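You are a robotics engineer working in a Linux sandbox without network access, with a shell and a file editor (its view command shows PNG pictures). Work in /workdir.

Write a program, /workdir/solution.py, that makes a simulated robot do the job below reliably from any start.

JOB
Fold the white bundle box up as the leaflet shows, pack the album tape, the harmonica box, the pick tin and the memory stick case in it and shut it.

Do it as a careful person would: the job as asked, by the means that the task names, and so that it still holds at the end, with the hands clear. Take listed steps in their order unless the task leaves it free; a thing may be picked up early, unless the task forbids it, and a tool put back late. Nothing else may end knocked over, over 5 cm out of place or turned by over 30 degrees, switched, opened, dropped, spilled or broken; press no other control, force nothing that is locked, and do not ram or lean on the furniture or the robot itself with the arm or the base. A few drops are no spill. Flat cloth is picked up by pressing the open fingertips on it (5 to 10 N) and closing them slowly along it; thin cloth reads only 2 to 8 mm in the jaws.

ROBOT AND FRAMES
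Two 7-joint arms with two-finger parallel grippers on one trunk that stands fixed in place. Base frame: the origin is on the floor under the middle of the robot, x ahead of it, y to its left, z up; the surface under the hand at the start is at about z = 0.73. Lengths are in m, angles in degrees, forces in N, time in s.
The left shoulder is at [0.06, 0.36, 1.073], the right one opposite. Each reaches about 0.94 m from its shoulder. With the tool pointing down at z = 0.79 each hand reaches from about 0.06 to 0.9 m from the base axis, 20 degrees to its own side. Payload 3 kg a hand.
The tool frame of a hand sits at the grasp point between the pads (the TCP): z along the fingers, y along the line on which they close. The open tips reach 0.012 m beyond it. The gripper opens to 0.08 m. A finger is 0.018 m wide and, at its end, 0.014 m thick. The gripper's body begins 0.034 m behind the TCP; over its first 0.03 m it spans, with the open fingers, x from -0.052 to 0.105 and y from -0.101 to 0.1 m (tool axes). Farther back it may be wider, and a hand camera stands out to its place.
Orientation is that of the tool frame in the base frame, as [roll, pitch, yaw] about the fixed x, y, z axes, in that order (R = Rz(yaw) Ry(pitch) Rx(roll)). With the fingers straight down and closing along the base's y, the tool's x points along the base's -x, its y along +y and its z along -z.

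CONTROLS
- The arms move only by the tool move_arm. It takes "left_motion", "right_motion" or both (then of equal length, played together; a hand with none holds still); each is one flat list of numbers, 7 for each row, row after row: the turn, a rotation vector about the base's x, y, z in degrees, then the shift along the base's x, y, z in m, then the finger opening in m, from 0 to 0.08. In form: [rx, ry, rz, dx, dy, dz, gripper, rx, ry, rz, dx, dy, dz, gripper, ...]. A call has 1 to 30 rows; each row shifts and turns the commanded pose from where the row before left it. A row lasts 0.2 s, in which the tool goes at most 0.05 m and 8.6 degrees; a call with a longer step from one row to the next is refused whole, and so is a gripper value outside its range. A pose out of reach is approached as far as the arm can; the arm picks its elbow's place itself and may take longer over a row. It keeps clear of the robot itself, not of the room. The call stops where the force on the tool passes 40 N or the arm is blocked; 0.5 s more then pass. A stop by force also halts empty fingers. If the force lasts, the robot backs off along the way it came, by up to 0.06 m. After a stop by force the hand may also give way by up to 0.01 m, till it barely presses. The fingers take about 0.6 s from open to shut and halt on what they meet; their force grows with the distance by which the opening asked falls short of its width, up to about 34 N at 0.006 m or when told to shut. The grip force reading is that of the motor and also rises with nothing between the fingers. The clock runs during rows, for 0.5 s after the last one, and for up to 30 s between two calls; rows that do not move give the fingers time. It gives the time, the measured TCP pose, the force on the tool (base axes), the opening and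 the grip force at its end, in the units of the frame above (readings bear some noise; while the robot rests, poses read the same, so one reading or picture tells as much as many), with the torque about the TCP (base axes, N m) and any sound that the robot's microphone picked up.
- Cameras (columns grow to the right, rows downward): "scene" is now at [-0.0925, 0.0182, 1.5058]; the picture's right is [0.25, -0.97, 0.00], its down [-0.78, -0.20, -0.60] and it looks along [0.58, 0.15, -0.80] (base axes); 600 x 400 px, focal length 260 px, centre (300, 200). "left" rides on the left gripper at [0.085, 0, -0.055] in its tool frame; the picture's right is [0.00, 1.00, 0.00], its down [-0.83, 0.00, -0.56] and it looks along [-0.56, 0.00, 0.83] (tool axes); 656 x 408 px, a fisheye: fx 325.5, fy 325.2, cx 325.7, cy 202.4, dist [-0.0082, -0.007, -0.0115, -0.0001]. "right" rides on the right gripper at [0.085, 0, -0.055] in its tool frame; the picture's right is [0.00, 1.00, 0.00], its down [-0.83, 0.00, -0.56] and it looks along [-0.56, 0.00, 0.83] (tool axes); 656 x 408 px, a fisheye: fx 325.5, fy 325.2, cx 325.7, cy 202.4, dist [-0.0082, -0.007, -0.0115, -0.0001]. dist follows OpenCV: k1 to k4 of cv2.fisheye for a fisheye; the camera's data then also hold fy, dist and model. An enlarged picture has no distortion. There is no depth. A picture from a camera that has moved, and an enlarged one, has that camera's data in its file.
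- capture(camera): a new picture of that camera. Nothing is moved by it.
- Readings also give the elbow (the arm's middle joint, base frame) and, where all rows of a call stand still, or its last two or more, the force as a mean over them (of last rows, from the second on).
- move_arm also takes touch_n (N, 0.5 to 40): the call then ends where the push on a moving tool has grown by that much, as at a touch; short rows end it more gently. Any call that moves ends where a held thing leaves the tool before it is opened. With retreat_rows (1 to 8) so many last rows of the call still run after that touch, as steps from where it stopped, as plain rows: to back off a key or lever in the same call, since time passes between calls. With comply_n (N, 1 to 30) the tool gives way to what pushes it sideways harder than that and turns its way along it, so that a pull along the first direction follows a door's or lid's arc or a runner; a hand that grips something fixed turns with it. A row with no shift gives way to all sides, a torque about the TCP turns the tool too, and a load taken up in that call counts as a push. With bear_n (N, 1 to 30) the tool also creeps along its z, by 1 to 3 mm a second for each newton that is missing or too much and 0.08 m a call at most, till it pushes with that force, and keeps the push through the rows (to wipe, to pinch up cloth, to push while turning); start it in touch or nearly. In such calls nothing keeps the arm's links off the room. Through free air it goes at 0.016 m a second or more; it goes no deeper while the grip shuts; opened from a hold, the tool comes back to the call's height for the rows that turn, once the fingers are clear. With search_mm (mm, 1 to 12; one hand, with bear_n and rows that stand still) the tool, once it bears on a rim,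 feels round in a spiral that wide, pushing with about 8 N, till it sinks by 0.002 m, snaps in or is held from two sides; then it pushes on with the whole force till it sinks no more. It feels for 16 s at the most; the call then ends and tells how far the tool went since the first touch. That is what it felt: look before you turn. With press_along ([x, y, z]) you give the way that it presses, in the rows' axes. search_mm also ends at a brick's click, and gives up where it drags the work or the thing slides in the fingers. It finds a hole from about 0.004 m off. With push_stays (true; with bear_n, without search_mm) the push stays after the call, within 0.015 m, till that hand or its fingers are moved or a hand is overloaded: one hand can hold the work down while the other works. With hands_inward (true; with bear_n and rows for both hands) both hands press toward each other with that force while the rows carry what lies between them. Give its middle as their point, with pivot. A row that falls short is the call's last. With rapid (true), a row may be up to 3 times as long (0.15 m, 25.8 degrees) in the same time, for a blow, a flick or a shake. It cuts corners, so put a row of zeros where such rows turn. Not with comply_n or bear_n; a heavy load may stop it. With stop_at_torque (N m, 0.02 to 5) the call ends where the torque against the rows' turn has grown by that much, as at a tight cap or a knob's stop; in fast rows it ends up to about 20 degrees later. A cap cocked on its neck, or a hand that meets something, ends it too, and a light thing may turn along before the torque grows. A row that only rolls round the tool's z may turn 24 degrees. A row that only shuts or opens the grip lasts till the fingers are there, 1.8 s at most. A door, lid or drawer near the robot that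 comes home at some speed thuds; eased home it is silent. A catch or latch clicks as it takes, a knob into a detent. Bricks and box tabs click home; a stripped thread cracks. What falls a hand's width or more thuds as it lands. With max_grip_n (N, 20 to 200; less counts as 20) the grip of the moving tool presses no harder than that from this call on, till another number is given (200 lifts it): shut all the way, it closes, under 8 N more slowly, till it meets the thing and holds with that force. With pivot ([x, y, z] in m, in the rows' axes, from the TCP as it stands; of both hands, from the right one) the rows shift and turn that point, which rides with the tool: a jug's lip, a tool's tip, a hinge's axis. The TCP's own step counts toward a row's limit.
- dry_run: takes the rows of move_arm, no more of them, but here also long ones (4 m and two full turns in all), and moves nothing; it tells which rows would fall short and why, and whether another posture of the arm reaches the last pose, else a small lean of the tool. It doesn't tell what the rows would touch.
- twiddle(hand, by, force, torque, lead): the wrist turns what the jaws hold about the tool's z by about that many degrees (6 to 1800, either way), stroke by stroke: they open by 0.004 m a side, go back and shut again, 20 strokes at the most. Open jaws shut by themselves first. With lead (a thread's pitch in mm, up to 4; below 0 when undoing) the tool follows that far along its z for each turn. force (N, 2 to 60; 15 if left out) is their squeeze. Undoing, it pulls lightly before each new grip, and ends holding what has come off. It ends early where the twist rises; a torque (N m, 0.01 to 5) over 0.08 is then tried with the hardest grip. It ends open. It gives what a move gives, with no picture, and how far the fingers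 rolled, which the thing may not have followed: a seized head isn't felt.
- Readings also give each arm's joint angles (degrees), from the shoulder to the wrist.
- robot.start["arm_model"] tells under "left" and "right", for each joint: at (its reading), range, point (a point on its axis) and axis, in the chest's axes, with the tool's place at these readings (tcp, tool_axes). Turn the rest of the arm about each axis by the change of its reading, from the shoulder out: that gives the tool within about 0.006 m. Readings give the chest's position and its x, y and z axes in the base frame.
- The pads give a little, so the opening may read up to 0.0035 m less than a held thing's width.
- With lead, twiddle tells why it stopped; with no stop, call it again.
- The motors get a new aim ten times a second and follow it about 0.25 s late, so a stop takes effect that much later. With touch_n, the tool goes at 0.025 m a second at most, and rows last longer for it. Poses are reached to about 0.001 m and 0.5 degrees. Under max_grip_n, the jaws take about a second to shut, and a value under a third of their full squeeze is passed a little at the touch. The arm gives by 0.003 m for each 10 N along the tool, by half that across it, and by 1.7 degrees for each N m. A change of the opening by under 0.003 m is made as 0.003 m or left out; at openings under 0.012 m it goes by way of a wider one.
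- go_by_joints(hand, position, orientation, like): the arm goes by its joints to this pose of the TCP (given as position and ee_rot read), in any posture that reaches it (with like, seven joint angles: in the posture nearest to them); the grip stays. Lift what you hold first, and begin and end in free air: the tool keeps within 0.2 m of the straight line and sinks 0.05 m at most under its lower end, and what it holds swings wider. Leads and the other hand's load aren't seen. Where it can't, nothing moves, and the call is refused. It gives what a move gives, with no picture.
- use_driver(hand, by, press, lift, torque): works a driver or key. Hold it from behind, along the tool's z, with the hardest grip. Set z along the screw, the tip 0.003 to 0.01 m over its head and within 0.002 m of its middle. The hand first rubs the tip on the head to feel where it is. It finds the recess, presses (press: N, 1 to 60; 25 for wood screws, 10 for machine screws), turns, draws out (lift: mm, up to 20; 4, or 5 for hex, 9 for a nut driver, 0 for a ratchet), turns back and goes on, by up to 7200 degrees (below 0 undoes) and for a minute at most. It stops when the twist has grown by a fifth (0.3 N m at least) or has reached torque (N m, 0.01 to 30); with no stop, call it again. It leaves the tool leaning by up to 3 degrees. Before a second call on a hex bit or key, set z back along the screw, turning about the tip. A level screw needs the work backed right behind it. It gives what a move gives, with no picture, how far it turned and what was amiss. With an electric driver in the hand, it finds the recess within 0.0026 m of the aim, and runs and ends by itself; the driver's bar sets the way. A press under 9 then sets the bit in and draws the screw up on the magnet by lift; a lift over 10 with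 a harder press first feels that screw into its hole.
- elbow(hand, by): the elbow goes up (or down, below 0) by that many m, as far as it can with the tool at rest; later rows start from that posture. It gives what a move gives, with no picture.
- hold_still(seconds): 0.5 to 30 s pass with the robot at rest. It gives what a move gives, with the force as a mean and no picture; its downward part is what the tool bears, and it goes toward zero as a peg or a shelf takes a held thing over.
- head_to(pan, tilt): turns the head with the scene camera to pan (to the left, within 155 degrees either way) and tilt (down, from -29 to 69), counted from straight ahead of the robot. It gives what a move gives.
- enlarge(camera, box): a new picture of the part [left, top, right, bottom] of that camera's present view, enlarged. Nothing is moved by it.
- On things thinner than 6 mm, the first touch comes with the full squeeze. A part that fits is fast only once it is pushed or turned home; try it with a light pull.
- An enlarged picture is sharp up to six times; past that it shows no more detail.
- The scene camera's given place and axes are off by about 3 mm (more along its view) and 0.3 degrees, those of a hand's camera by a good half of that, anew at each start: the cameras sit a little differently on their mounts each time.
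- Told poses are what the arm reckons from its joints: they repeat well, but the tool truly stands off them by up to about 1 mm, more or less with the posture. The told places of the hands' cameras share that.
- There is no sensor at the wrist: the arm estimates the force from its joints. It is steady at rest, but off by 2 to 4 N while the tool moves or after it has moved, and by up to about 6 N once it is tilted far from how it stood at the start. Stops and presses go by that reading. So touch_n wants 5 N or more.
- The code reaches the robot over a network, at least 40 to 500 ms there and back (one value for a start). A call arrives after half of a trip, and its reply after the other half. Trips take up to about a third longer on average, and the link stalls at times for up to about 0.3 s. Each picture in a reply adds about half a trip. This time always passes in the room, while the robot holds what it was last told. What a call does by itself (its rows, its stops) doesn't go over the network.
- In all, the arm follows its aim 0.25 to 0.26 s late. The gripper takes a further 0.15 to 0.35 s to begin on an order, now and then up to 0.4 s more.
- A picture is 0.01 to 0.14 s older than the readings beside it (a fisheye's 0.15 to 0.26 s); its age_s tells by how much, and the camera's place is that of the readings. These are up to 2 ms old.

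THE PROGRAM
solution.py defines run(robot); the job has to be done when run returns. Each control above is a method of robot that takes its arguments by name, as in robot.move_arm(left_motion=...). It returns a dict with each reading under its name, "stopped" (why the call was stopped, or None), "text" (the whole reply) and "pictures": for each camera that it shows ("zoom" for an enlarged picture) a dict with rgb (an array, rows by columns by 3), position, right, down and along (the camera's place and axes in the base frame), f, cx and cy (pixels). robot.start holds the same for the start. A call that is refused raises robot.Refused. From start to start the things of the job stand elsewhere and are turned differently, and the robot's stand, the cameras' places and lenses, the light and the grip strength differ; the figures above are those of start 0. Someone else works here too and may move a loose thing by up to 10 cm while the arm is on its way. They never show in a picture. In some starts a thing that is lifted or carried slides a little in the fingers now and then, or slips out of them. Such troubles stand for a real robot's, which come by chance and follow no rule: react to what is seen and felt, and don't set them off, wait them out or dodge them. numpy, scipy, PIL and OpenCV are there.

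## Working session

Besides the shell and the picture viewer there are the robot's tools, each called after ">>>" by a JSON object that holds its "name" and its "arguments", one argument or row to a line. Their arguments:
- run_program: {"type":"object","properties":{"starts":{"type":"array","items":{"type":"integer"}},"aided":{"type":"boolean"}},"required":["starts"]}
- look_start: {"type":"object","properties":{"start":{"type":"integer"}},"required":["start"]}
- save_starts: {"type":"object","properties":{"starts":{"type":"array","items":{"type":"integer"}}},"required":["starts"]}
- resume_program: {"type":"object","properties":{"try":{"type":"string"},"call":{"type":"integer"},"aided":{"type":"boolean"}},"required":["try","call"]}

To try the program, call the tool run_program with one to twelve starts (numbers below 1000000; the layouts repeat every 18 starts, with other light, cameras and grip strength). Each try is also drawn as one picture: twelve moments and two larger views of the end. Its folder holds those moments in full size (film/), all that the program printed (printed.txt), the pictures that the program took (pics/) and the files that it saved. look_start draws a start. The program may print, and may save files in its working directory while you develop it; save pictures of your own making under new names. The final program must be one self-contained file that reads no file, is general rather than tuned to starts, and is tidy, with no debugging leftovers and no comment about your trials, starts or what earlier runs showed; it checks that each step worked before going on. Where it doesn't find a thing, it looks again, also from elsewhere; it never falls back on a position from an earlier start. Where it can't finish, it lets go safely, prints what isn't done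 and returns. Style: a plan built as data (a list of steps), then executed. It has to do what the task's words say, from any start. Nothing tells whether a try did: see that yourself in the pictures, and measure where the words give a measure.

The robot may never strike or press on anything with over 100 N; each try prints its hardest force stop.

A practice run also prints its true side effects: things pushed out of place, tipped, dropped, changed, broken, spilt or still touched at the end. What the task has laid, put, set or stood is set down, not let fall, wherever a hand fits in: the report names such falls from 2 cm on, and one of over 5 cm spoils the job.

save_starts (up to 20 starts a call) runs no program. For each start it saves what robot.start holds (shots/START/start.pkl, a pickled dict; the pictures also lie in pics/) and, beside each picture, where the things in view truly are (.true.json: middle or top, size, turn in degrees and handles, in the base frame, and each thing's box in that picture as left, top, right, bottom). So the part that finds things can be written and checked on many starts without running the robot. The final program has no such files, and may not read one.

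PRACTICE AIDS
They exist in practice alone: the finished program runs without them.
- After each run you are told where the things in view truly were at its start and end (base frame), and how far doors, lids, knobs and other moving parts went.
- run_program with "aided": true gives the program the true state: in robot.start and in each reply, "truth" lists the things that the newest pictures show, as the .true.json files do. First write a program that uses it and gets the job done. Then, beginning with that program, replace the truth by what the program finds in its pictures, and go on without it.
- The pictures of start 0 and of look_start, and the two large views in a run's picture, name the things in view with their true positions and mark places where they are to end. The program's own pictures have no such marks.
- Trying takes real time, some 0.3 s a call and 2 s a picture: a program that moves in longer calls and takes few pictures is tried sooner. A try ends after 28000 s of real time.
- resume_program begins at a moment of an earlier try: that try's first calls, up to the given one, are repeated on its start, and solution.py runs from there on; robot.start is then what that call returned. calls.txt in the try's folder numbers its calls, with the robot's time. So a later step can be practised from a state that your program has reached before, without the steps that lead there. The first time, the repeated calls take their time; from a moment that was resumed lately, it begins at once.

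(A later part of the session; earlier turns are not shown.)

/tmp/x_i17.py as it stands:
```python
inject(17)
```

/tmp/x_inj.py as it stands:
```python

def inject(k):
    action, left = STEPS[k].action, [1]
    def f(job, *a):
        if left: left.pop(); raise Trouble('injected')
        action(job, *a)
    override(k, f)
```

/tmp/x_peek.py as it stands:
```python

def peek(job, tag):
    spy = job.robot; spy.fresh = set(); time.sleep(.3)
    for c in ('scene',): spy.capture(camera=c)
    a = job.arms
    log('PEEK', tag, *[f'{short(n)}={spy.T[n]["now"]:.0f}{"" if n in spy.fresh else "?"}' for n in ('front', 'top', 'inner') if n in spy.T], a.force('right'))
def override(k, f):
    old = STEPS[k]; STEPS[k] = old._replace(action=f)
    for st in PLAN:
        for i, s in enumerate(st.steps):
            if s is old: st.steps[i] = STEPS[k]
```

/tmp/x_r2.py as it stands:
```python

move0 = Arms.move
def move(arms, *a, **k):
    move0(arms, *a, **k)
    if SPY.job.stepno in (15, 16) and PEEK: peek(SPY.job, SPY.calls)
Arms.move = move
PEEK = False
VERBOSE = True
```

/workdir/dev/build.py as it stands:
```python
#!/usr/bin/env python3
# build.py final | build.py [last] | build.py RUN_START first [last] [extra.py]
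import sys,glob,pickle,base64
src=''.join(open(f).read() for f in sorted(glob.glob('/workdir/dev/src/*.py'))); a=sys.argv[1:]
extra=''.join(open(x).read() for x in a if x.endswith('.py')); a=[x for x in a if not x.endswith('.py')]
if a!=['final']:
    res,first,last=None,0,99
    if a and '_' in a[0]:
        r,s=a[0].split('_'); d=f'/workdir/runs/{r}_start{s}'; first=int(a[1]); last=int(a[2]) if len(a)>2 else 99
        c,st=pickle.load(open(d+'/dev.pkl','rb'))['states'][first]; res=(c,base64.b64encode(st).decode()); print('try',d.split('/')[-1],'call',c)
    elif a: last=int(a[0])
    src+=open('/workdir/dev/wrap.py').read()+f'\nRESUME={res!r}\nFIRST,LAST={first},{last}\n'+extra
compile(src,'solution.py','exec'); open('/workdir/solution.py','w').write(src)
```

>>> {"name": "resume_program", "arguments": {
  "try": "138_start228",
  "call": 138,
  "aided": true
}}

```text
start 228: the program ran to its end; ended at 396 s after 65 calls; force stops 0; side effects: none; picture: runs/142_start228/film.png
truly, at the start (base frame, m): white bundle box middle [0.576, 0.251, 0.731], turned 30.0 degrees; album tape middle [0.553, -0.226, 0.773], turned -174.0 degrees; white bundle box inside top [0.575, 0.253, 0.733], turned 30.0 degrees; harmonica box middle [0.543, -0.136, 0.751], turned -174.0 degrees; pick tin middle [0.585, -0.047, 0.748], turned -174.0 degrees; memory stick case middle [0.49, -0.056, 0.747], turned -174.0 degrees; bundle goods board middle [0.543, -0.131, 0.742], turned -174.0 degrees; white bundle box left back ear middle [0.406, 0.282, 0.731], turned to 0.0 degrees (shut 90.0, open 0.0); white bundle box back wall middle [0.52, 0.348, 0.731], turned to -0.0 degrees (shut 90.0, open 0.0); white bundle box left side middle [0.461, 0.185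, 0.731], turned to 0.0 degrees (shut 90.0, open 0.0); white bundle box left lid wing middle [0.359, 0.383, 0.731], turned to 0.0 degrees (shut 90.0, open 0.0); white bundle box lid middle [0.467, 0.441, 0.731], turned to -0.0 degrees (shut 90.0, open 0.0); white bundle box right back ear middle [0.635, 0.414, 0.731], turned to 0.0 degrees (shut 90.0, open 0.0); white bundle box left front ear middle [0.518, 0.088, 0.731], turned to -0.0 degrees (shut 90.0, open 0.0); white bundle box front wall middle [0.632, 0.154, 0.731], turned to -0.0 degrees (shut 90.0, open 0.0); white bundle box right side middle [0.69, 0.317, 0.731], turned to 0.0 degrees (shut 90.0, open 0.0)
truly, at the end (base frame, m): white bundle box middle [0.535, 0.266, 0.731], turned 3.0 degrees; album tape middle [0.553, -0.226, 0.773], turned -174.0 degrees; white bundle box inside top [0.535, 0.268, 0.733], turned 3.0 degrees; harmonica box middle [0.543, -0.136, 0.751], turned -174.0 degrees; pick tin middle [0.585, -0.047, 0.748], turned -174.0 degrees; memory stick case middle [0.49, -0.056, 0.747], turned -174.0 degrees; white bundle box left side middle [0.429, 0.261, 0.757], turned to 90.5 degrees (shut 90.0, open 0.0); white bundle box wall top middle [0.539, 0.183, 0.782], turned to 91.6 degrees (shut 90.0, open 0.0); white bundle box left back ear middle [0.453, 0.348, 0.757], turned to 84.8 degrees (shut 90.0, open 0.0); white bundle box inner wall middle [0.539, 0.187, 0.757], turned to 87.6 degrees (shut 90.0, open 0.0); white bundle box right back ear middle [0.609, 0.355, 0.757], turned to 87.0 degrees (shut 90.0, open 0.0); white bundle box front wall middle [0.54, 0.179, 0.757], turned to 89.4 degrees (shut 90.0, open 0.0); white bundle box back wall middle [0.529, 0.378, 0.732],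 turned to 0.0 degrees (shut 90.0, open 0.0); white bundle box lid middle [0.524, 0.485, 0.732], turned to -0.1 degrees (shut 90.0, open 0.0); white bundle box right lid wing middle [0.646, 0.495, 0.732], turned to 0.2 degrees (shut 90.0, open 0.0); white bundle box right side middle [0.641, 0.272, 0.757], turned to 90.5 degrees (shut 90.0, open 0.0)
truly, parts that move: white bundle box left back ear turns from 90 (shut) to 0 (open) degrees: 0 at the start, 0 to 89.4 on the way, 84.8 at the end; white bundle box back wall turns from 90 (shut) to 0 (open) degrees: -0 at the start, -0 to 2.9 on the way, 0 at the end; white bundle box left side turns from 90 (shut) to 0 (open) degrees: 0 at the start, 0 to 90.5 on the way, 90.5 at the end; white bundle box left lid wing turns from 90 (shut) to 0 (open) degrees: 0 at the start, 0 to 0.2 on the way, 0.2 at the end; white bundle box lid turns from 90 (shut) to 0 (open) degrees: -0 at the start, -0.1 to -0 on the way, -0.1 at the end; white bundle box right back ear turns from 90 (shut) to 0 (open) degrees: 0 at the start, 0 to 90.2 on the way, 87 at the end; white bundle box left front ear turns from 90 (shut) to 0 (open) degrees: -0 at the start, -0 to 92.5 on the way, 89.6 at the end; white bundle box front wall turns from 90 (shut) to 0 (open) degrees: -0 at the start, -0 to 90.6 on the way, 89.4 at the end
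16 TROUBLE at call 138
 ! fold the ears in and lock the front wall over them: injected
9 297 err 1.1 -1.7 yaw 3.0/3 (top 0/23) (inner 35/14)
10 297 
11 297 
12 309 err 1.4 -2.2 yaw 3.0/3 ns=91~1/90 fs=92~1/91 (top 0/23) (inner 35/14)
13 309 
14 309 
 ! raise the front wall: the card has sprung back
15 356 err 0.1 -1.7 yaw 3.1/3 front=24~1/23 (top 0/23) inner=39~2/15
16 370 
17 394 err 1.1 -0.8 yaw 2.8/3 front=88~1/89
END ns=90 fs=90 nfe=90 ffe=90 nbe=85 fbe=87 front=89 top=92 inner=88 back=0 lid=-0 nw=0 fw=0 flap=0
```

```bash
cd /workdir/dev; python3 build.py 138_228 15 17 /tmp/x_peek.py /tmp/x_r2.py /tmp/x_inj.py /tmp/x_i17.py
```

```text
try 138_start228 call 130
```

>>> {"name": "resume_program", "arguments": {
  "try": "138_start228",
  "call": 130,
  "aided": true
}}

```text
start 228: the program ran to its end; ended at 534 s after 117 calls; force stops 5, the hardest at 48 N; side effects: none; picture: runs/143_start228/film.png
truly, at the start (base frame, m): white bundle box middle [0.576, 0.251, 0.731], turned 30.0 degrees; album tape middle [0.553, -0.226, 0.773], turned -174.0 degrees; white bundle box inside top [0.575, 0.253, 0.733], turned 30.0 degrees; harmonica box middle [0.543, -0.136, 0.751], turned -174.0 degrees; pick tin middle [0.585, -0.047, 0.748], turned -174.0 degrees; memory stick case middle [0.49, -0.056, 0.747], turned -174.0 degrees; bundle goods board middle [0.543, -0.131, 0.742], turned -174.0 degrees; white bundle box left back ear middle [0.406, 0.282, 0.731], turned to 0.0 degrees (shut 90.0, open 0.0); white bundle box back wall middle [0.52, 0.348, 0.731], turned to -0.0 degrees (shut 90.0, open 0.0); white bundle box left side middle [0.461, 0.185, 0.731], turned to 0.0 degrees (shut 90.0, open 0.0); white bundle box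 left lid wing middle [0.359, 0.383, 0.731], turned to 0.0 degrees (shut 90.0, open 0.0); white bundle box lid middle [0.467, 0.441, 0.731], turned to -0.0 degrees (shut 90.0, open 0.0); white bundle box right back ear middle [0.635, 0.414, 0.731], turned to 0.0 degrees (shut 90.0, open 0.0); white bundle box left front ear middle [0.518, 0.088, 0.731], turned to -0.0 degrees (shut 90.0, open 0.0); white bundle box front wall middle [0.632, 0.154, 0.731], turned to -0.0 degrees (shut 90.0, open 0.0); white bundle box right side middle [0.69, 0.317, 0.731], turned to 0.0 degrees (shut 90.0, open 0.0)
truly, at the end (base frame, m): white bundle box middle [0.54, 0.25, 0.731], turned 4.0 degrees; album tape middle [0.553, -0.226, 0.773], turned -174.0 degrees; white bundle box inside top [0.54, 0.252, 0.733], turned 4.0 degrees; harmonica box middle [0.543, -0.136, 0.751], turned -174.0 degrees; pick tin middle [0.585, -0.047, 0.748], turned -174.0 degrees; memory stick case middle [0.49, -0.056, 0.747], turned -174.0 degrees; white bundle box inner wall middle [0.547, 0.152, 0.791], turned to 63.9 degrees (shut 90.0, open 0.0); white bundle box wall top middle [0.548, 0.131, 0.774], turned to 33.0 degrees (shut 90.0, open 0.0); white bundle box front wall middle [0.547, 0.147, 0.751], turned to 50.6 degrees (shut 90.0, open 0.0); white bundle box right front ear middle [0.628, 0.172, 0.762], turned to 89.8 degrees (shut 90.0, open 0.0); white bundle box right back ear middle [0.618, 0.34, 0.762], turned to 87.0 degrees (shut 90.0, open 0.0); white bundle box left back ear middle [0.454, 0.331, 0.76], turned to 84.6 degrees (shut 90.0, open 0.0); white bundle box left front ear middle [0.465, 0.161, 0.76], turned to 89.1 degrees (shut 90.0, open 0.0); white bundle box back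 wall middle [0.533, 0.362, 0.732], turned to 0.1 degrees (shut 90.0, open 0.0); white bundle box right side middle [0.651, 0.257, 0.757], turned to 79.7 degrees (shut 90.0, open 0.0); white bundle box left side middle [0.431, 0.243, 0.757], turned to 82.8 degrees (shut 90.0, open 0.0)
truly, parts that move: white bundle box left back ear turns from 90 (shut) to 0 (open) degrees: 0 at the start, 0 to 91.2 on the way, 84.6 at the end; white bundle box back wall turns from 90 (shut) to 0 (open) degrees: -0 at the start, -0.3 to 0.2 on the way, 0.1 at the end; white bundle box left side turns from 90 (shut) to 0 (open) degrees: 0 at the start, 0 to 91.1 on the way, 82.8 at the end; white bundle box left lid wing turns from 90 (shut) to 0 (open) degrees: 0 at the start, 0 to 0.3 on the way, 0.3 at the end; white bundle box lid turns from 90 (shut) to 0 (open) degrees: -0 at the start, -0.1 to 0.1 on the way, -0.1 at the end; white bundle box right back ear turns from 90 (shut) to 0 (open) degrees: 0 at the start, 0 to 92.1 on the way, 87 at the end; white bundle box left front ear turns from 90 (shut) to 0 (open) degrees: -0 at the start, -0 to 107.2 on the way, 89.1 at the end; white bundle box front wall turns from 90 (shut) to 0 (open) degrees: -0 at the start, -0.1 to 91.1 on the way, 50.6 at the end
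15 236 err -0.5 -1.7 yaw 2.8/3 front=33~1/31 (top 0/6) inner=14~3/10
16 250 
17 TROUBLE at call 142
 ! fold the ears in and lock the front wall over them: injected
9 312 err 0.2 -1.3 yaw 2.9/3 (nfe 94/90) (ffe 101/89) (front 55/51) (top 0/53) (inner 80/29)
10 312 
11 312 
12 324 err 0.7 -7.0 yaw 2.7/3 ns=90~15/90 fs=91~1/90 (nfe 94/90) (front 55/45) (top 0/52) (inner 80/28)
13 324 
14 324 
15 324 
16 TROUBLE at call 175
 ! fold the ears in and lock the front wall over them: stopped in row 4 (right hand): the force on the tool passed its limit at 45 N
9 404 err 0.2 -0.8 yaw 3.3/4 (nfe 94/89) (ffe 101/89) (front 55/50) (top 0/53) (inner 80/29)
10 404 
11 404 
12 416 err 1.0 -5.9 yaw 3.3/4 ns=90~15/90 fs=90~1/90 (nfe 94/89) (front 55/46) (top 0/52) (inner 80/28)
13 416 
14 416 
15 416 
 ! fold the front wall over: the inner wall is not down
16 TROUBLE at call 208
 ! fold the ears in and lock the front wall over them: stopped in row 3 (left hand): the force on the tool passed its limit at 40 N
9 498 err 0.3 -1.9 yaw 3.3/3 (top 0/14) (inner 76/64)
10 498 
11 498 
12 510 err 0.6 -2.8 yaw 3.3/3 ns=90~15/91 fs=91~1/91 (top 0/14) (inner 76/64)
13 510 
14 510 
15 510 
16 TROUBLE at call 242
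 ! fold the ears in and lock the front wall over them: stopped in row 4 (right hand): the force on the tool passed its limit at 48 N
 ! Not done: fold the ears in and lock the front wall over them; fold the lid's wings; fold the lid's flap and raise the back wall; pack the album tape; pack the harmonica box; pack the pick tin; pack the memory stick case; shut the lid
END ns=83 fs=80 nfe=89 ffe=90 nbe=85 fbe=87 front=51 top=33 inner=64 back=0 lid=-0 nw=0 fw=0 flap=0
```

```bash
cd /workdir/dev; ls; wc -l src/*.py; cat src/h_plan.py
```

```text
build.py
chk.py
dst.py
ed.py
ends.py
final_v1.py
final_v2.py
final_v3.py
ft.py
ft2.py
ft3.py
gaps.py
gcol.py
geo0.py
gload.py
gt.py
jg.py
kin.py
layouts.pkl
lg.sh
lib.py
lk.py
lk2.py
lk3.py
lp.sh
lt.py
mk.sh
ne.py
pics.py
rect18.py
scan.py
seg.sh
sheet.py
sim.py
src
src_v1
src_v2
src_v3
static.py
tapeset.py
vt.py
wrap.py
x_dry.py
xbase.py
   46 src/a_head.py
   89 src/b_box.py
  261 src/c_vision.py
   24 src/d_table.py
  128 src/e_goods.py
  189 src/f_arms.py
  736 src/g_job.py
   94 src/h_plan.py
 1567 total


# ---------------------------------------------------------------- the plan

# A goal names creases and the least angles that they have to show. A step or stage is skipped where
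# its goal is already met. A stage is begun anew when one of its steps breaks off; the creases of
# its goals and its loose ones are then measured again.
Step = namedtuple("Step", "what action arguments goal", defaults=[(), {}])
Stage = namedtuple("Stage", "what goal steps loose", defaults=[()])

PLAN = [
    Stage("look round", {}, [
        Step("find the blank and the goods", Job.find_blank)]),
    Stage("lay the blank ready", {}, [
        Step("lay the blank square", Job.drag_blank),
        Step("calibrate the cameras", Job.calibrate)]),
    Stage("raise the sides", {"far side": 68, "near side": 68}, [
        Step("reach the sides", Job.reach_sides),
        Step("start the far side's crease", Job.start_crease, (SIDES, FAR), {"far side": 5}),
        Step("start the near side's crease", Job.start_crease, (SIDES, NEAR), {"near side": 5}),
        Step("turn the hands", Job.turn_hands, (SIDES,)),
        Step("raise the far side", Job.raise_panel, (SIDES, FAR), {"far side": 68}),
        Step("raise the near side", Job.raise_panel, (SIDES, NEAR), {"near side": 68})]),
    Stage("fold the ears in and lock the front wall over them", {"front": 84}, [
        Step("hold the floor down", Job.hold_floor),
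        Step("fold the near back ear", Job.fold_ear, (NEAR, BACK), {"near back ear": 75}),
        Step("fold the far back ear", Job.fold_ear, (FAR, BACK), {"far back ear": 75}),
        Step("hold the sides upright", Job.hold_sides),
        Step("fold the near front ear", Job.fold_ear, (NEAR, FRONT), {"near front ear": 75}),
        Step("fold the far front ear", Job.fold_ear, (FAR, FRONT), {"far front ear": 75}),
        Step("raise the front wall", Job.raise_front, (), {"front": 22}),
        Step("fold the front wall over", Job.fold_front_over),
        Step("lock its tabs", Job.lock_tabs)], loose=("far side", "near side", "inner")),
    Stage("fold the lid's wings", {"far wing": 80, "near wing": 80}, [
        Step("bring the lid within reach", Job.go_to_wings),
        Step("let go of the box", Job.release_near_side),
        Step("reach the wings", Job.reach_edges, (WINGS,)),
        Step("start the far wing's crease", Job.start_crease, (WINGS, FAR), {"far wing": 5}),
        Step("start the near wing's crease", Job.start_crease, (WINGS, NEAR), {"near wing": 5}),
        Step("turn the hands", Job.turn_hands, (WINGS,)),
        Step("raise the far wing", Job.raise_panel, (WINGS, FAR), {"far wing": 80}),
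        Step("raise the near wing", Job.raise_panel, (WINGS, NEAR), {"near wing": 80})]),
    Stage("fold the lid's flap and raise the back wall", {"flap": 45, "back": 22}, [
        Step("bring the box to the goods", Job.go_to_packing),
        Step("fold the flap", Job.fold_flap, (), {"flap": 45}),
        Step("raise the back wall", Job.raise_back, (), {"back": 22}),
        Step("let go of the box", Job.release_near_side)]),
    *(Stage(f"pack the {good.name}", {}, [Step(f"pack the {good.name}", Job.pack, (good,))]) for good in GOODS),
    Stage("shut the lid", {"back": 84, "lid": 85}, [
        Step("swing the lid over the box", Job.lower_lid),
        Step("tuck the flap in and press the lid home", Job.shut_lid)]),
]


def take_step(job, step):
    """Takes a step, and takes it again if it has run its course without result."""
    if step.goal and job.shows(step.goal):
        return
    for _ in range(3):
        try:
            step.action(job, *step.arguments)
            require(job.shows(step.goal), "the card has sprung back")
            return
        except Unfinished as complaint:
            print(f"{step.what}: {complaint}")
    raise Trouble(f"could not {step.what}")


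def perform(job, stage):
    """Works through a stage, and tells whether it got done. Whatever goes wrong, the hands let go safely."""
    creases = {name for part in (stage, *stage.steps) for name in part.goal}.union(stage.loose)
    for attempt in range(4):
        try:
            if attempt and job.stations:
                job.look_afresh(sorted(creases))
                if stage.goal and job.shows(stage.goal):
                    return True
            for step in stage.steps:
                take_step(job, step)
            if job.shows(stage.goal):
                return True
        except Exception as trouble:
            print(f"{stage.what}: {trouble}")
        job.let_go()
    return False


def run(robot):
    job = Job(robot)
    for number, stage in enumerate(PLAN):
        if not perform(job, stage):
            print("Not done: " + "; ".join(rest.what for rest in PLAN[number:]))
            return
    print("The box is folded, packed and shut.")
```

```bash
cd /workdir/dev; cat src/g_job.py
```

```text
# ---------------------------------------------------------------- the job

HAND_AT = {FAR: "left", NEAR: "right"}
BACK, FRONT = 1, -1
OVER_BACK, OVER_FRONT = hand_rot(90, 0, 12), hand_rot(270, 0, -12)

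Pair = namedtuple("Pair", "name hinge width bite_v view_v squeeze twist sweep_v stagger spread stop elbow bend rest")
SIDES = Pair("side", 106.5, 51.0, 50, -125, 20, -20, 0, 28, 76, (103.5, 3), 32, 140, 82)
WINGS = Pair("wing", 102.0, 42.5, 210, 175, 18, -25, 228, 5, 28, (102.5, -1), 20, 168, 92)
# A rising panel's angle, the push on it (N) and the hand's lean, which keeps the floor from lifting.
SWEEP = [(28, 14, 2), (40, 11, -4), (55, 9, -8), (70, 7, -10), (90, 6, -9), (110, 6, 0),
         (125, 6, 7), (140, 6, 10), (155, 8, 13), (168, 10, 13)]


def require(condition, complaint):
    if not condition:
        raise Unfinished(complaint)


def stations(table):
    """Where the box is to lie for each part of the work. Near the robot it goes closer to the leaflet."""
    cramped = np.interp(table.leaflet, (640, 680), (1, 0))
    wings_x = min(table.leaflet - 160 + 24 * cramped, table.edge + 254)
    wings_yaw = np.interp(wings_x, (500, 520, 590), (23, 34, 40))
    return {"fold": Place(min(table.leaflet - 230 + 11 * cramped, table.edge + 185), table.board + 240, 2 * cramped),
            "wings": Place(wings_x, table.board + 121 + wings_yaw, wings_yaw),
            "pack": Place(np.clip(510, table.edge + 125, table.leaflet - 135), table.board + 125, 5)}


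def upright(spot, z, opening):
    """A hand that points straight down, with its TCP over that spot."""
    return Pose(np.r_[spot, z], hand_rot(180), opening)


def pad(side, u, v, z, lean, opening, twist=0, pitch=0):
    """The pad of the outer finger, facing the box's middle from that side. A pitch tips the wrist to the camera."""
    rot = hand_rot(180 - 90 * side + twist, side * lean) * turn("y", -pitch)
    return low((side * u, v, z), rot, opening, RIM * np.sign(twist), opening / 2)


def flank(pair, side, u, z, lean=4):
    """Both fingers' narrow faces, facing the box's middle from that side."""
    return low((side * u, pair.sweep_v + side * pair.stagger, z), hand_rot(180, side * lean), pair.spread, side * RIM)


def on_panel(pair, angle, push):
    """Where a flank has to aim to bear on a rising panel with that push (N)."""
    if angle <= 95:
        return (pair.hinge + pair.width * cos(angle) + 1.5 * sin(angle) - push / 2.1,
                max(1, pair.width * sin(angle) - 1.5 * cos(angle) - 7.5))
    radius = pair.width - np.interp(angle, (140, 168), (8.5, 19))
    return (pair.hinge + radius * cos(angle) + (1.5 - push / 2.3) * sin(angle),
            1.5 + radius * sin(angle) - (1.5 - push / 2.8) * cos(angle))


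def at_ear(side, end, angle, rise=0, gap=0):
    """The outer finger behind an ear that is turned in by that angle.

    At the ear nearest to the left shoulder the hand leans away from it, for the elbow's sake.
    """
    outward, opening, past = (np.interp(angle, *ends) for ends in (
        ((60, 120), (5, -5)), ((60, 120), (36, 14)), ((70, 110), (0, FINGER))))
    u = 108 - 44 * sin(angle) + (1.5 + gap) * cos(angle) - past
    v = 83.3 + 44 * cos(angle) + (1.5 + gap) * sin(angle)
    if (side, end) == (NEAR, BACK):
        outward, opening, rise = -15, 80, rise + 15
    rot = hand_rot(180 - 90 * end, side * outward, end * 12)
    return at((side * u, end * v, 19 + rise), rot, opening, -RIM, side * end * opening / 2)


def palm(u, z, roll, opening=10):
    """The underside of the left gripper's body, laid across the box's back end."""
    return at((u, 89, z), hand_rot(90, roll, 12), opening, depth=46.5)


def trailing(v, z, opening, lean, u=0):
    """The pad of the right hand's finger that faces the lid."""
    return at((u, v, z), hand_rot(180, 0, -lean), opening, y=-opening / 2)


def leading(v, z, opening, lean, thickness=0.0):
    """The pad (or, with its thickness, the back) of the right hand's finger nearest to the lid."""
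    return at((0, v, z), hand_rot(180, 0, -lean), opening, y=opening / 2 + thickness)


def side_grip(z, opening, tilt=0, v=-25, lean=12):
    """The right hand's fingers on both faces of the near side, tilting the box about its front edge."""
    front, raised = np.array([0, -88, 0]), turn("x", tilt)
    return Pose(front + raised.apply((-106.5, v, z) - front), raised * hand_rot(270, 0, -lean), opening)


def flap_pad(v, z, lean, opening, depth=16, u=10):
    """The pad of the left hand's finger that is farthest from the front wall."""
    return at((u, v, z), hand_rot(180, 0, lean), opening, y=opening / 2, depth=depth)


def lifter(v, z, lean=33, opening=0, depth=22, u=10):
    """The back of the left hand's finger that is nearest to the front wall."""
    return at((u, v, z), hand_rot(180, 0, lean), opening, y=-opening / 2 - FINGER - 0.17 * depth, depth=depth)


def lid_end(angle, radius=215):
    """The lid's end, when it swings with the back wall about the floor's edge."""
    return 86.5 + radius * cos(angle), 1.5 + radius * sin(angle)


def straddle(lean, v=87, z=40):
    """The open left hand astride the box's back edge: one pad behind the back wall, one on the lid."""
    return flap_pad(v, z, lean, 80, 0, 0)


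def tucker(v, z):
    """The right fingers' narrow faces, facing the lid."""
    return at((0, v, z), hand_rot(270, 0, -23), 60, -RIM)


class Job:
    def __init__(self, robot):
        self.robot, self.arms = robot, Arms(robot)
        self.box, self.stations, self.goods, self.white = {}, {}, {}, {}
        self.grip, self.hemmed_in, self.corrections = None, set(), Counter()

    # -------- looking

    def picture(self, camera, white=None):
        return Picture(camera, self.robot.capture(camera=camera)["pictures"][camera], white)

    def adopt(self, state):
        self.box = state
        self.arms.place = Place(state["x"], state["y"], state["yaw"])

    def pictures(self, cameras):
        """New pictures of the resting scene, without the fingers."""
        time.sleep(0.3)
        pictures = [self.picture(camera) for camera in cameras]
        for picture in pictures:
            if picture.camera in HANDS:
                picture.hide_fingers(self.arms.pose(picture.camera).opening)
        return pictures

    def look(self, cameras, creases=(), afresh=False):
        """Measures the box's place and these creases, starting from the angles given for them.

        A crease that the pictures do not show keeps its former angle.
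        """
        pictures, creases, before = self.pictures(cameras), dict(creases), self.arms.place
        guess = {**self.box, **before._asdict(), **creases}
        fit = fit_creases(pictures, guess, creases, afresh)
        if not fit.convincing:
            sought = seek_box(pictures, guess, 128, 40, PLACE_SPREADS)
            if sought.merit > fit.merit + 30:
                fit = fit_creases(pictures, sought.state, creases, afresh)
        if fit.agreeing < 35:
            raise Trouble("the box is not seen")
        self.adopt({**fit.state, **{name: self.box.get(name, 0) for name in creases if fit.doubt[name] > 5}})
        if not afresh and not self.lies_at(before, 25):
            raise Trouble("the box has moved")
        return fit

    def check(self, cameras, creases=()):
        """Like look(), where the hands hide too much of the box to better what is known of its place."""
        place = self.arms.place
        self.look(cameras, creases)
        self.arms.place = place

    def shows(self, goal):
        """Whether each of these creases was last seen folded by at least its angle."""
        return all(self.box.get(name, 0) >= angle for name, angle in goal.items())

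    def find_blank(self):
        """Finds the blank, if need be with the head turned and the hands elsewhere; then the table and the goods."""
        for pan in (None, 10, 35, -15):
            if pan is not None:
                self.robot.head_to(pan=pan, tilt=52)
                self.arms.move(*(upright((520, y + 5 * pan), 310, 80) for y in (420, -200)))
            pictures = self.pictures(CAMERAS)
            spreads = {**PLACE_SPREADS, **mount_spreads(CAMERAS)}
            fit = seek_box(pictures, {"x": 520, "y": 150, "yaw": 0}, 200, 60, spreads)
            if fit.convincing:
                break
        else:
            raise Trouble("the blank is not seen")
        table = survey_table(pictures[0], fit.state)
        for good in GOODS:
            guess = Found((table.edge + table.leaflet) / 2, table.board - 140, 20, FELT, 0, 0)
            self.goods[good] = fit_good(pictures[0], fit.state, good, guess, 270, self.goods.items(), good.faces[:1])[1]
        self.adopt(fit.state)
        self.stations = stations(table)

    def calibrate(self):
        """Finds how the cameras sit on their mounts, from two views of the blank with each hand."""
        pictures = self.pictures(CAMERAS)
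        self.white = {picture.camera: picture.white for picture in pictures}
        self.reach_edges(SIDES)
        fit = fit_box(pictures + self.pictures(HANDS), self.box, {**PLACE_SPREADS, **mount_spreads(CAMERAS)})
        if not fit.convincing:
            raise Trouble("the views of the blank do not agree")
        self.adopt(fit.state)

    # -------- moving the box

    def elbow_out(self, most):
        """How far the left elbow swings out to clear the right arm; less where the table ends close by."""
        return self.roomy(19, most * np.interp(self.stations["fold"].y, (115, 250), (0.55, 1)))

    def roomy(self, tight, wide):
        """A measure that is kept tight where the right hand has to work close to the left shoulder."""
        return np.interp(self.stations["fold"].x, (415, 455), (tight, wide))

    def lies_at(self, place, within):
        """Whether the box lies within so many mm of the place, and within a third as many degrees."""
        miss = np.subtract(self.arms.place, place)
        return np.hypot(miss[0], miss[1]) < within and abs(miss[2]) < within / 3

    def drag_blank(self):
        def fingers(z):
            return low((70, 160, z), hand_rot(180, 0, 10), 0), low((-20, -105, z), hand_rot(180), 0)

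        for _ in range(5):
            self.arms.move(*fingers(130))
            self.look(CAMERAS, afresh=True)
            if self.lies_at(self.stations["fold"], 7):
                return
            self.arms.move(*fingers(12))
            self.arms.move(*fingers(-1), step=2)
            self.arms.slide(HANDS, self.stations["fold"], 3.5)
        raise Trouble("the blank does not follow the fingers")

    def keep_blank_square(self):
        if self.lies_at(self.stations["fold"], 24):
            return
        if self.shows({"near side": 68}):
            self.slide_box("fold")
            self.release_near_side()
        else:
            self.drag_blank()

    def take_near_side(self, v=-25, lean=12):
        self.arms.move(right=[side_grip(z, 30, 0, v, lean) for z in (130, 40)])
        self.arms.move(right=side_grip(40, 0, 0, v, lean), hold=3)
        if not 1.2 < self.arms.pose("right").opening < 8:
            raise Trouble("the near side is not between the fingers")

    def release_near_side(self):
        pose = self.arms.aim("right")._replace(opening=30)
        self.arms.move(right=[pose, pose, pose._replace(point=pose.point + (0, 0, 90))])

    def slide_box(self, station):
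        self.take_near_side()
        self.arms.slide(["right"], self.stations[station], 9)

    # -------- sides and wings

    def start_crease(self, pair, side):
        """Clamps the blank between two pads, one of which lifts its edge till the crease takes a set.

        The holding hand stands almost level, so that its inner finger keeps the blank down. The fold is
        felt by the hands' coming closer under load, and then looked at.
        """
        arms, edge, name = self.arms, pair.hinge + pair.width, f"{SIDE_NAME[side]} {pair.name}"
        biter, holder = HAND_AT[side], HAND_AT[-side]
        opening, pitch = 76 if pair is SIDES else 46, 0
        if pair is SIDES and side == NEAR:
            opening, pitch = self.roomy(74, 46), self.roomy(8, 0)

        def pads(u, z, other_u, other_z):
            return {biter: pad(side, u, pair.bite_v, z, 3.5, opening),
                    holder: pad(-side, other_u, pair.bite_v, other_z, 1.5, 80, pair.twist, pitch)}

        def span():
            return arms.pose("left").point[0] - arms.pose("right").point[0]

        arms.move(**pads(edge + 13, 30, edge + 13, 30))
        arms.move(**pads(edge + 11, 5, edge + 11, 5), step=10)
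        arms.move(**pads(edge + 3.5, 1.5, edge + 3.5, 1.5), step=3)
        arms.move(**pads(edge + 3, -2, edge + 3, -1), step=2, hold=1)
        arms.move(**pads(edge - 4, -2, edge - 4, -1), step=3, hold=1)
        u, other_u = (abs(arms.pose(hand).point[0] - pads(0, 0, 0, 0)[hand].point[0]) for hand in (biter, holder))
        u, shortening = u - 7, 0
        arms.move(**pads(u, -2, other_u - 5, -6.5), step=2, hold=1)
        flat = span()
        for z in pair.width * np.array([0.18, 0.3, 0.41, 0.51]):
            u += shortening - np.clip((pair.squeeze - side * arms.force(biter)[0]) / 1.8, -3, 3)
            shortening = pair.width - np.sqrt(pair.width ** 2 - (z + 1) ** 2)
            u -= shortening
            arms.move(**pads(u, z, other_u - 5, -6.5), step=2, hold=1)
        if flat - span() > pair.width / 8 and side * arms.force(biter)[0] > 10:
            self.box[name] = 9
        arms.move(**pads(edge - 2.5, pair.width / 3, other_u - 5, -4), step=3)
        arms.move(**pads(edge + 1, pair.width / 3, other_u, 0), step=3)
        arms.move(**pads(edge + 13, 12, edge + 13, 8), step=4)
        arms.move(**pads(edge + 13, 40, edge + 13, 40))
        if side == NEAR:
            arms.move(right=self.beside_near_edge(pair, pair.view_v, 50))
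        self.look(CAMERAS, {name: 9})

    def beside_near_edge(self, pair, v, z, twist=0):
        return pad(NEAR, pair.hinge + pair.width + self.roomy(10, 30), v, z, self.roomy(0, 8), 60, twist)

    def reach_sides(self):
        self.keep_blank_square()
        self.reach_edges(SIDES)

    def reach_edges(self, pair):
        edge = pair.hinge + pair.width
        self.arms.swing("left", pad(FAR, edge + 13, pair.bite_v, 85, 3.5, 76), self.elbow_out(pair.elbow))
        self.arms.swing("right", self.beside_near_edge(pair, pair.bite_v - 90, 85, pair.twist), -5)
        self.arms.move(right=self.beside_near_edge(pair, pair.bite_v, 50, pair.twist))

    def turn_hands(self, pair):
        """Turns the hands from their pads to their flanks."""
        edge = pair.hinge + pair.width
        self.arms.move([pad(FAR, edge + 12, pair.bite_v, 70, 3.5, 76), flank(pair, FAR, edge + 12, 70)],
                       [self.beside_near_edge(pair, pair.sweep_v - 70, 45),
                        flank(pair, NEAR, edge + 6, 45, self.roomy(0, 6))])

    def raise_panel(self, pair, side):
        """One hand sweeps a panel up and far over, while the other backs the box low on the opposite side."""
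< truncated lines 321-466 >
...    arms.move([pinch(35), pinch(24, 100), pinch(24, 100, 20), pinch(24, 95, 40, 35), lifter(345, 120, 25)], step=18)
        self.look(["left", "scene"], {"back": 12, "lid": 5, "flap": 58})
        require(self.lid_reach()[0] > 8, "the lid does not stand off the table")

    def lid_reach(self):
        """The angle and the radius at which the lid's end stands over the floor's back edge."""
        back, lid = self.box["back"], self.box["back"] + self.box["lid"]
        v, z = 51 * cos(back) + 163 * cos(lid), 51 * sin(back) + 163 * sin(lid)
        return np.degrees(np.arctan2(z, v)), np.hypot(v, z) + 1.5

    def raise_back(self):
        arms, start = self.arms, self.lid_reach()[0]
        v, z = lid_end(max(11.5, start - 1))
        arms.move([lifter(v + 50, z + 70, 25), lifter(v + 38, z), lifter(v + 3, z)], side_grip(36, 0))
        arms.move([lifter(*lid_end(swing)) for swing in np.linspace(start + 7, 102, 7)], step=16, hold=1)
        arms.move([*(lifter(*lid_end(swing)) for swing in (80, 60, 45)), lifter(295, 150), lifter(295, 200, 15)],
                  step=25)
        self.look(CAMERAS, {"back": 35, "lid": 8})

    # -------- packing

    def see_good(self, good, camera="right", span=130, stay=0.0, least=0.9):
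        """Looks for a thing within span of where it was last seen, and tells whether it is there."""
        time.sleep(0.3)
        picture, found = self.picture(camera, self.white[camera]), self.goods[good]
        others = [(other, self.goods[other]) for other in GOODS[:GOODS.index(good)]]
        for _ in range(2):
            score, found = fit_good(picture, self.box, good, found, span, others, stay=stay)
            floor = self.floor_under(good, found, picture)
            if score < 0.8 or floor == found.floor:
                break
            found, span = found._replace(floor=floor), 30
        if score >= least:
            self.goods[good] = found
        return score >= least

    def floor_under(self, good, found, picture):
        if np.all(abs(self.in_box(corners(good, found).mean(0)))[:2] < (106, 86)):
            return CARD
        around = corners(good._replace(length=good.length + 30),
                         found._replace(width=found.width + 30, floor=0, height=0))
        return 0 if is_table(picture.colours(picture.pixels(around, self.box))).mean() > 0.7 else FELT

    def in_box(self, points):
        return to_box(Pose(points, Rotation.identity(), 0), self.arms.place).point

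    def find_good(self, good):
        """Looks down on a thing. If it is not where it was, it is sought from high over the box and the board."""
        for least in (1.1, 0.85):
            for rise in (70, 20):
                self.hover(good, rise)
                if self.see_good(good, least=least):
                    return
            for camera, u, v in (("right", 40, -100), ("right", 0, -300), ("right", -150, -250), ("scene", -100, -420)):
                self.arms.move(right=upright((u, v), 250, 60))
                if self.see_good(good, camera, 330, least=least):
                    return
        raise Trouble(f"the {good.name} is not seen")

    def over(self, good, z, opening):
        """The right hand ready to grip a thing, at that height over the table."""
        found = self.goods[good]
        heading = (found.yaw - 140) % 180 + 140
        return to_box(Pose(np.array([found.x, found.y, z]), hand_rot(heading), opening), self.arms.place)

    def hover(self, good, rise):
        found = self.goods[good]
        z = TIP + max(62, found.floor + found.height + 20) + rise
        spare = 9 if found.floor == CARD or good in self.hemmed_in else 22
        self.arms.move(right=self.over(good, z, min(80, found.width + spare)))

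    def come_over(self, good):
        """Brings the open hand close over a thing, and makes sure that the thing is still there."""
        for _ in range(5):
            before = self.goods[good]
            self.hover(good, 0)
            if not self.see_good(good, stay=0.2):
                self.find_good(good)
            elif np.hypot(*np.subtract(self.goods[good], before)[:2]) < 6:
                return
        raise Trouble(f"the {good.name} is not seen clearly")

    def descend(self, good):
        """Brings the fingers down beside a thing, and gives the TCP's height over its underside.

        If they meet something next to it, a shallow bite will do; else the next try is narrower, or turned.
        """
        arms, found = self.arms, self.goods[good]
        grip = TIP + (found.height - 20 if found.height > 40 else found.height / 2 - 1)
        try:
            arms.move(right=self.over(good, found.floor + grip, arms.aim("right").opening), step=5, touch_n=9)
        except Trouble:
            grip = arms.pose("right").point[2] + 1.5 - found.floor
            if grip > TIP + found.height - 4:
                self.hemmed_in.add(good)
                self.goods[good] = found._replace(yaw=found.yaw + 60 * (good is TIN))
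                raise
            arms.move(right=self.over(good, found.floor + grip, arms.aim("right").opening))
        return grip

    def pick(self, good):
        """Grips a thing from above and lifts it."""
        arms, found, grip = self.arms, self.goods[good], self.descend(good)
        arms.move(right=self.over(good, found.floor + grip, found.width - 8), hold=3)
        if abs(arms.pose("right").opening - found.width) > 4:
            raise Trouble(f"the {good.name} is not between the fingers")
        self.grip = (good, grip)
        arms.move(right=self.over(good, 71 + grip, found.width - 8), step=20, carrying=True)

    def carry_over(self, good, v):
        """Brings the held thing over the box. Gives u and v for the hand, allowing for a slide in the fingers."""
        arms, width, grip = self.arms, self.goods[good].width, self.grip[1]
        spot, way = np.array([good.u, v]), np.array([cos(good.camera), sin(good.camera)])
        midway = spot if good is TIN else spot - (spot @ way + 10) * way
        arms.move(right=Pose(np.r_[midway, 71 + grip], hand_rot(good.camera), width - 8), step=25, carrying=True)
        if arms.pose("right").opening < width - 4:
            raise Trouble(f"the {good.name} has slipped out")
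        self.check(["left", "scene"])
        if good is TIN:
            return spot
        slid = near_end(self.picture("right", self.white["right"]), self.box, good,
                        arms.measured("right").point - (0, 0, grip), arms.place.yaw + good.camera) - good.length / 2
        return spot - way * (slid if 3 < abs(slid) < 0.39 * good.length else 0)

    def lower(self, good, pose):
        """Lowers the held thing till it stands, at the pose or on something a little higher."""
        try:
            self.arms.move(right=pose, step=5, spin=2, carrying=True, touch_n=9)
        except Trouble:
            if self.arms.pose("right").point[2] > pose.point[2] + 26:
                raise
        x, y, _ = self.arms.measured("right").point
        self.goods[good] = self.goods[good]._replace(x=x, y=y, yaw=self.arms.place.yaw + good.camera, floor=CARD)
        self.grip = None

    def set_down(self, good):
        arms, width, grip = self.arms, self.goods[good].width, self.grip[1]
        pose = Pose(np.r_[self.carry_over(good, good.v), 69 + grip], hand_rot(good.camera), width - 8)
        arms.move(right=pose, carrying=True)
        self.lower(good, pose._replace(point=pose.point - (0, 0, 69 - CARD)))
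        arms.move(right=arms.aim("right")._replace(opening=width + 7), hold=2)
        arms.move(right=pose._replace(point=pose.point + (0, 0, 40), opening=width + 7), step=15)

    def lay_down(self, good):
        """Stands the tape aslant in the box, lowers it onto its face with one finger and slides it forward."""
        def slanting(z, lean, opening=self.goods[good].width - 8):
            return at((u, 5, z), hand_rot(180, 0, -lean), opening, y=-self.goods[good].width / 2, depth=TIP - grip)

        arms, grip = self.arms, self.grip[1]
        u = self.carry_over(good, 13)[0]
        arms.move(right=slanting(69, 3), carrying=True)
        self.lower(good, slanting(CARD - 0.5, 21))
        arms.move(right=slanting(CARD, 21, 70), hold=1)
        arms.move(right=trailing(-53, 26, 70, 8, u), step=4, spin=3)
        arms.move(right=upright((u, -10), 90, 70))
        self.push_home(good, good.u, 7)

    def push_home(self, good, u, v):
        """Pushes the flat tape to its place with the fingertips, for there is no room to grip it in the box."""
        pushes = [((u + 69, v), (good.u + 63, v), 30)] if u > good.u + 5 else []
        pushes += [((min(u, good.u), min(v + 58, 65)), (min(u, good.u), good.v + 45), 0)] if v > good.v + 5 else []
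        for start, end, opening in pushes:
            clear = end + 5 * unit(np.subtract(start, end))
            self.arms.move(right=upright(start, 90, opening))
            self.arms.move(right=upright(start, 27, opening), step=5, touch_n=9)
            self.arms.move(right=upright(end, 25, opening), step=6)
            self.arms.move(right=[upright(clear, z, opening) for z in (30, 110)])
        self.arms.move(right=upright((good.u, good.v), 130, 60))

    def is_packed(self, good):
        u, v, z = self.in_box(corners(good, self.goods[good])).T
        return abs(u).max() < 103 and v.min() > -74 and v.max() < 84 and z.max() < 50

    def pack(self, good):
        """Brings a thing into the box. Two tries are made to better a place that leaves the others little room."""
        self.find_good(good)
        for _ in range(3):
            found, packed = self.goods[good], self.is_packed(good)
            u, v, _ = self.in_box(corners(good, found).mean(0))
            if packed and (np.hypot(u - good.u, v - good.v) < 10 or self.corrections[good] == 2):
                break
            self.corrections[good] += packed
            if packed and good is TAPE and abs(sin(found.yaw - self.arms.place.yaw)) < 0.4:
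                self.push_home(good, u, v)
            else:
                self.come_over(good)
                self.pick(good)
                (self.lay_down if self.goods[good].height > 40 else self.set_down)(good)
            if not self.see_good(good, span=60):
                self.find_good(good)
        require(self.is_packed(good), f"the {good.name} does not lie in the box")

    # -------- shutting

    def swing_lid(self):
        """Swings the back wall upright and the lid half over the box, which the right hand holds meanwhile."""
        def on_lid(angle, radius):
            return lifter(86.5 - radius * sin(angle) + 1.5 * cos(angle), 52.5 + radius * cos(angle) + 1.5 * sin(angle),
                          33, 80, 0, 0)

        arms = self.arms
        arms.move(lifter(310, 190, 20, 80, u=0), side_grip(130, 30, 0, -50, 28))
        self.look(CAMERAS, {name: self.box[name] for name in ("back", "lid")})
        self.take_near_side(-50, 28)
        (start, radius), creased = self.lid_reach(), self.box["lid"] > 25
        ends = [lid_end(swing, radius) for swing in np.linspace(np.clip(start - 9, 21, 80), 122 if creased else 100, 7)]
        arms.move(lifter(ends[0][0] + 24, ends[0][1] - 3, 33, 80, u=0), side_grip(36, 0, 0, -50, 28))
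        arms.move([lifter(*end, 33, 80, u=0) for end in ends], step=16, hold=1)
        arms.move([on_lid(45, 150), on_lid(47, 102)] if creased else [on_lid(30, 130), on_lid(42, 102)], step=10)
        arms.move(right=side_grip(42, 20, 0, -50, 28), hold=2)
        arms.move(right=[side_grip(80, 20, 0, -80, 28), Pose(np.array([-100, -190, 110]), hand_rot(270, 0, -20), 60),
                         tucker(-170, 110)], step=25)
        arms.move(on_lid(55, 82), step=6)

    def lower_lid(self):
        """Brings the flap over the front wall. The box may slide off the rear pad; tucking pushes it back there."""
        self.swing_lid()
        self.arms.move([straddle(33, 95), straddle(33)], step=6, spin=3, hold=1)
        self.check(["right", "scene"], {"back": 90, "lid": 63})
        if not self.shows({"back": 78, "lid": 50}):
            raise Trouble("the lid is not over the box")

    def tuck_flap(self, rise):
        """Bends the flap in over the front wall and lowers the lid. Tells whether both hands got there freely."""
        arms = self.arms
        arms.move(right=[tucker(-135, 128), tucker(-102, 124 + rise)], step=15)
        arms.move(right=[tucker(-88, 106 + rise), tucker(-66, 91 + rise)], step=4)
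        arms.move(straddle(23), tucker(-67.5, 73), step=3, spin=1.5, hold=1)
        if arms.pose("right").point[1] > arms.aim("right").point[1] - 7:
            arms.move(straddle(16), tucker(-74, 67), step=3, spin=1.5, hold=1)
            if arms.force("left")[2] < 13:
                return True
        arms.move(straddle(33), tucker(-120, 80), step=8, spin=3)
        return False

    def shut_lid(self):
        arms = self.arms
        if not any(self.tuck_flap(rise) for rise in (0, 6, -5)):
            raise Trouble("the flap does not go behind the front wall")
        arms.move(right=tucker(-110, 70), step=8)
        arms.move([straddle(10), straddle(7.5)], step=3, spin=1.5, hold=5)
        arms.move([straddle(10, 94, 50), straddle(10, 120, 160)], [tucker(-115, 70), tucker(-170, 150)], step=15)
        self.look(CAMERAS, {"back": 90, "lid": 90})

    # -------- after trouble

    def let_go(self):
        """Puts back what is held, opens the fingers and draws both hands up; if that fails, away from the robot."""
        arms = self.arms
        held, self.grip = self.grip, None
        if held and arms.pose("right").opening > self.goods[held[0]].width - 4:
            (good, grip), pose = held, arms.aim("right")
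            found = self.goods[good]
            with suppress(Trouble, self.robot.Refused):
                pose.point[2] = 71 + grip
                arms.move(right=[pose, self.over(good, 71 + grip, pose.opening)], step=20, carrying=True)
                arms.move(right=self.over(good, found.floor + grip, pose.opening), step=5, touch_n=9)
        for hand, ahead in (("right", 0), ("left", 0), ("right", 50), ("left", 0)):
            pose = arms.measured(hand)
            if pose.point[2] < 170:
                opened = pose._replace(opening=min(80, pose.opening + 10))
                drawn = pose.point + pose.rot.apply([0, 0, -50]) + (ahead, 0, 0)
                with suppress(Trouble, self.robot.Refused):
                    arms.follow({hand: [opened, opened, opened._replace(point=drawn),
                                        opened._replace(point=np.r_[drawn[:2], max(drawn[2], 190)])]}, step=15)

    def look_afresh(self, creases):
        """Brings both hands high over the box, and finds it and the angles of these creases again."""
        self.arms.swing("left", upright((70, 250), 250, 60), 0)
        self.arms.swing("right", upright((-30, -130), 210, 60), 0)
        self.look(CAMERAS, {name: self.box.get(name, 0) for name in creases}, afresh=True)
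```

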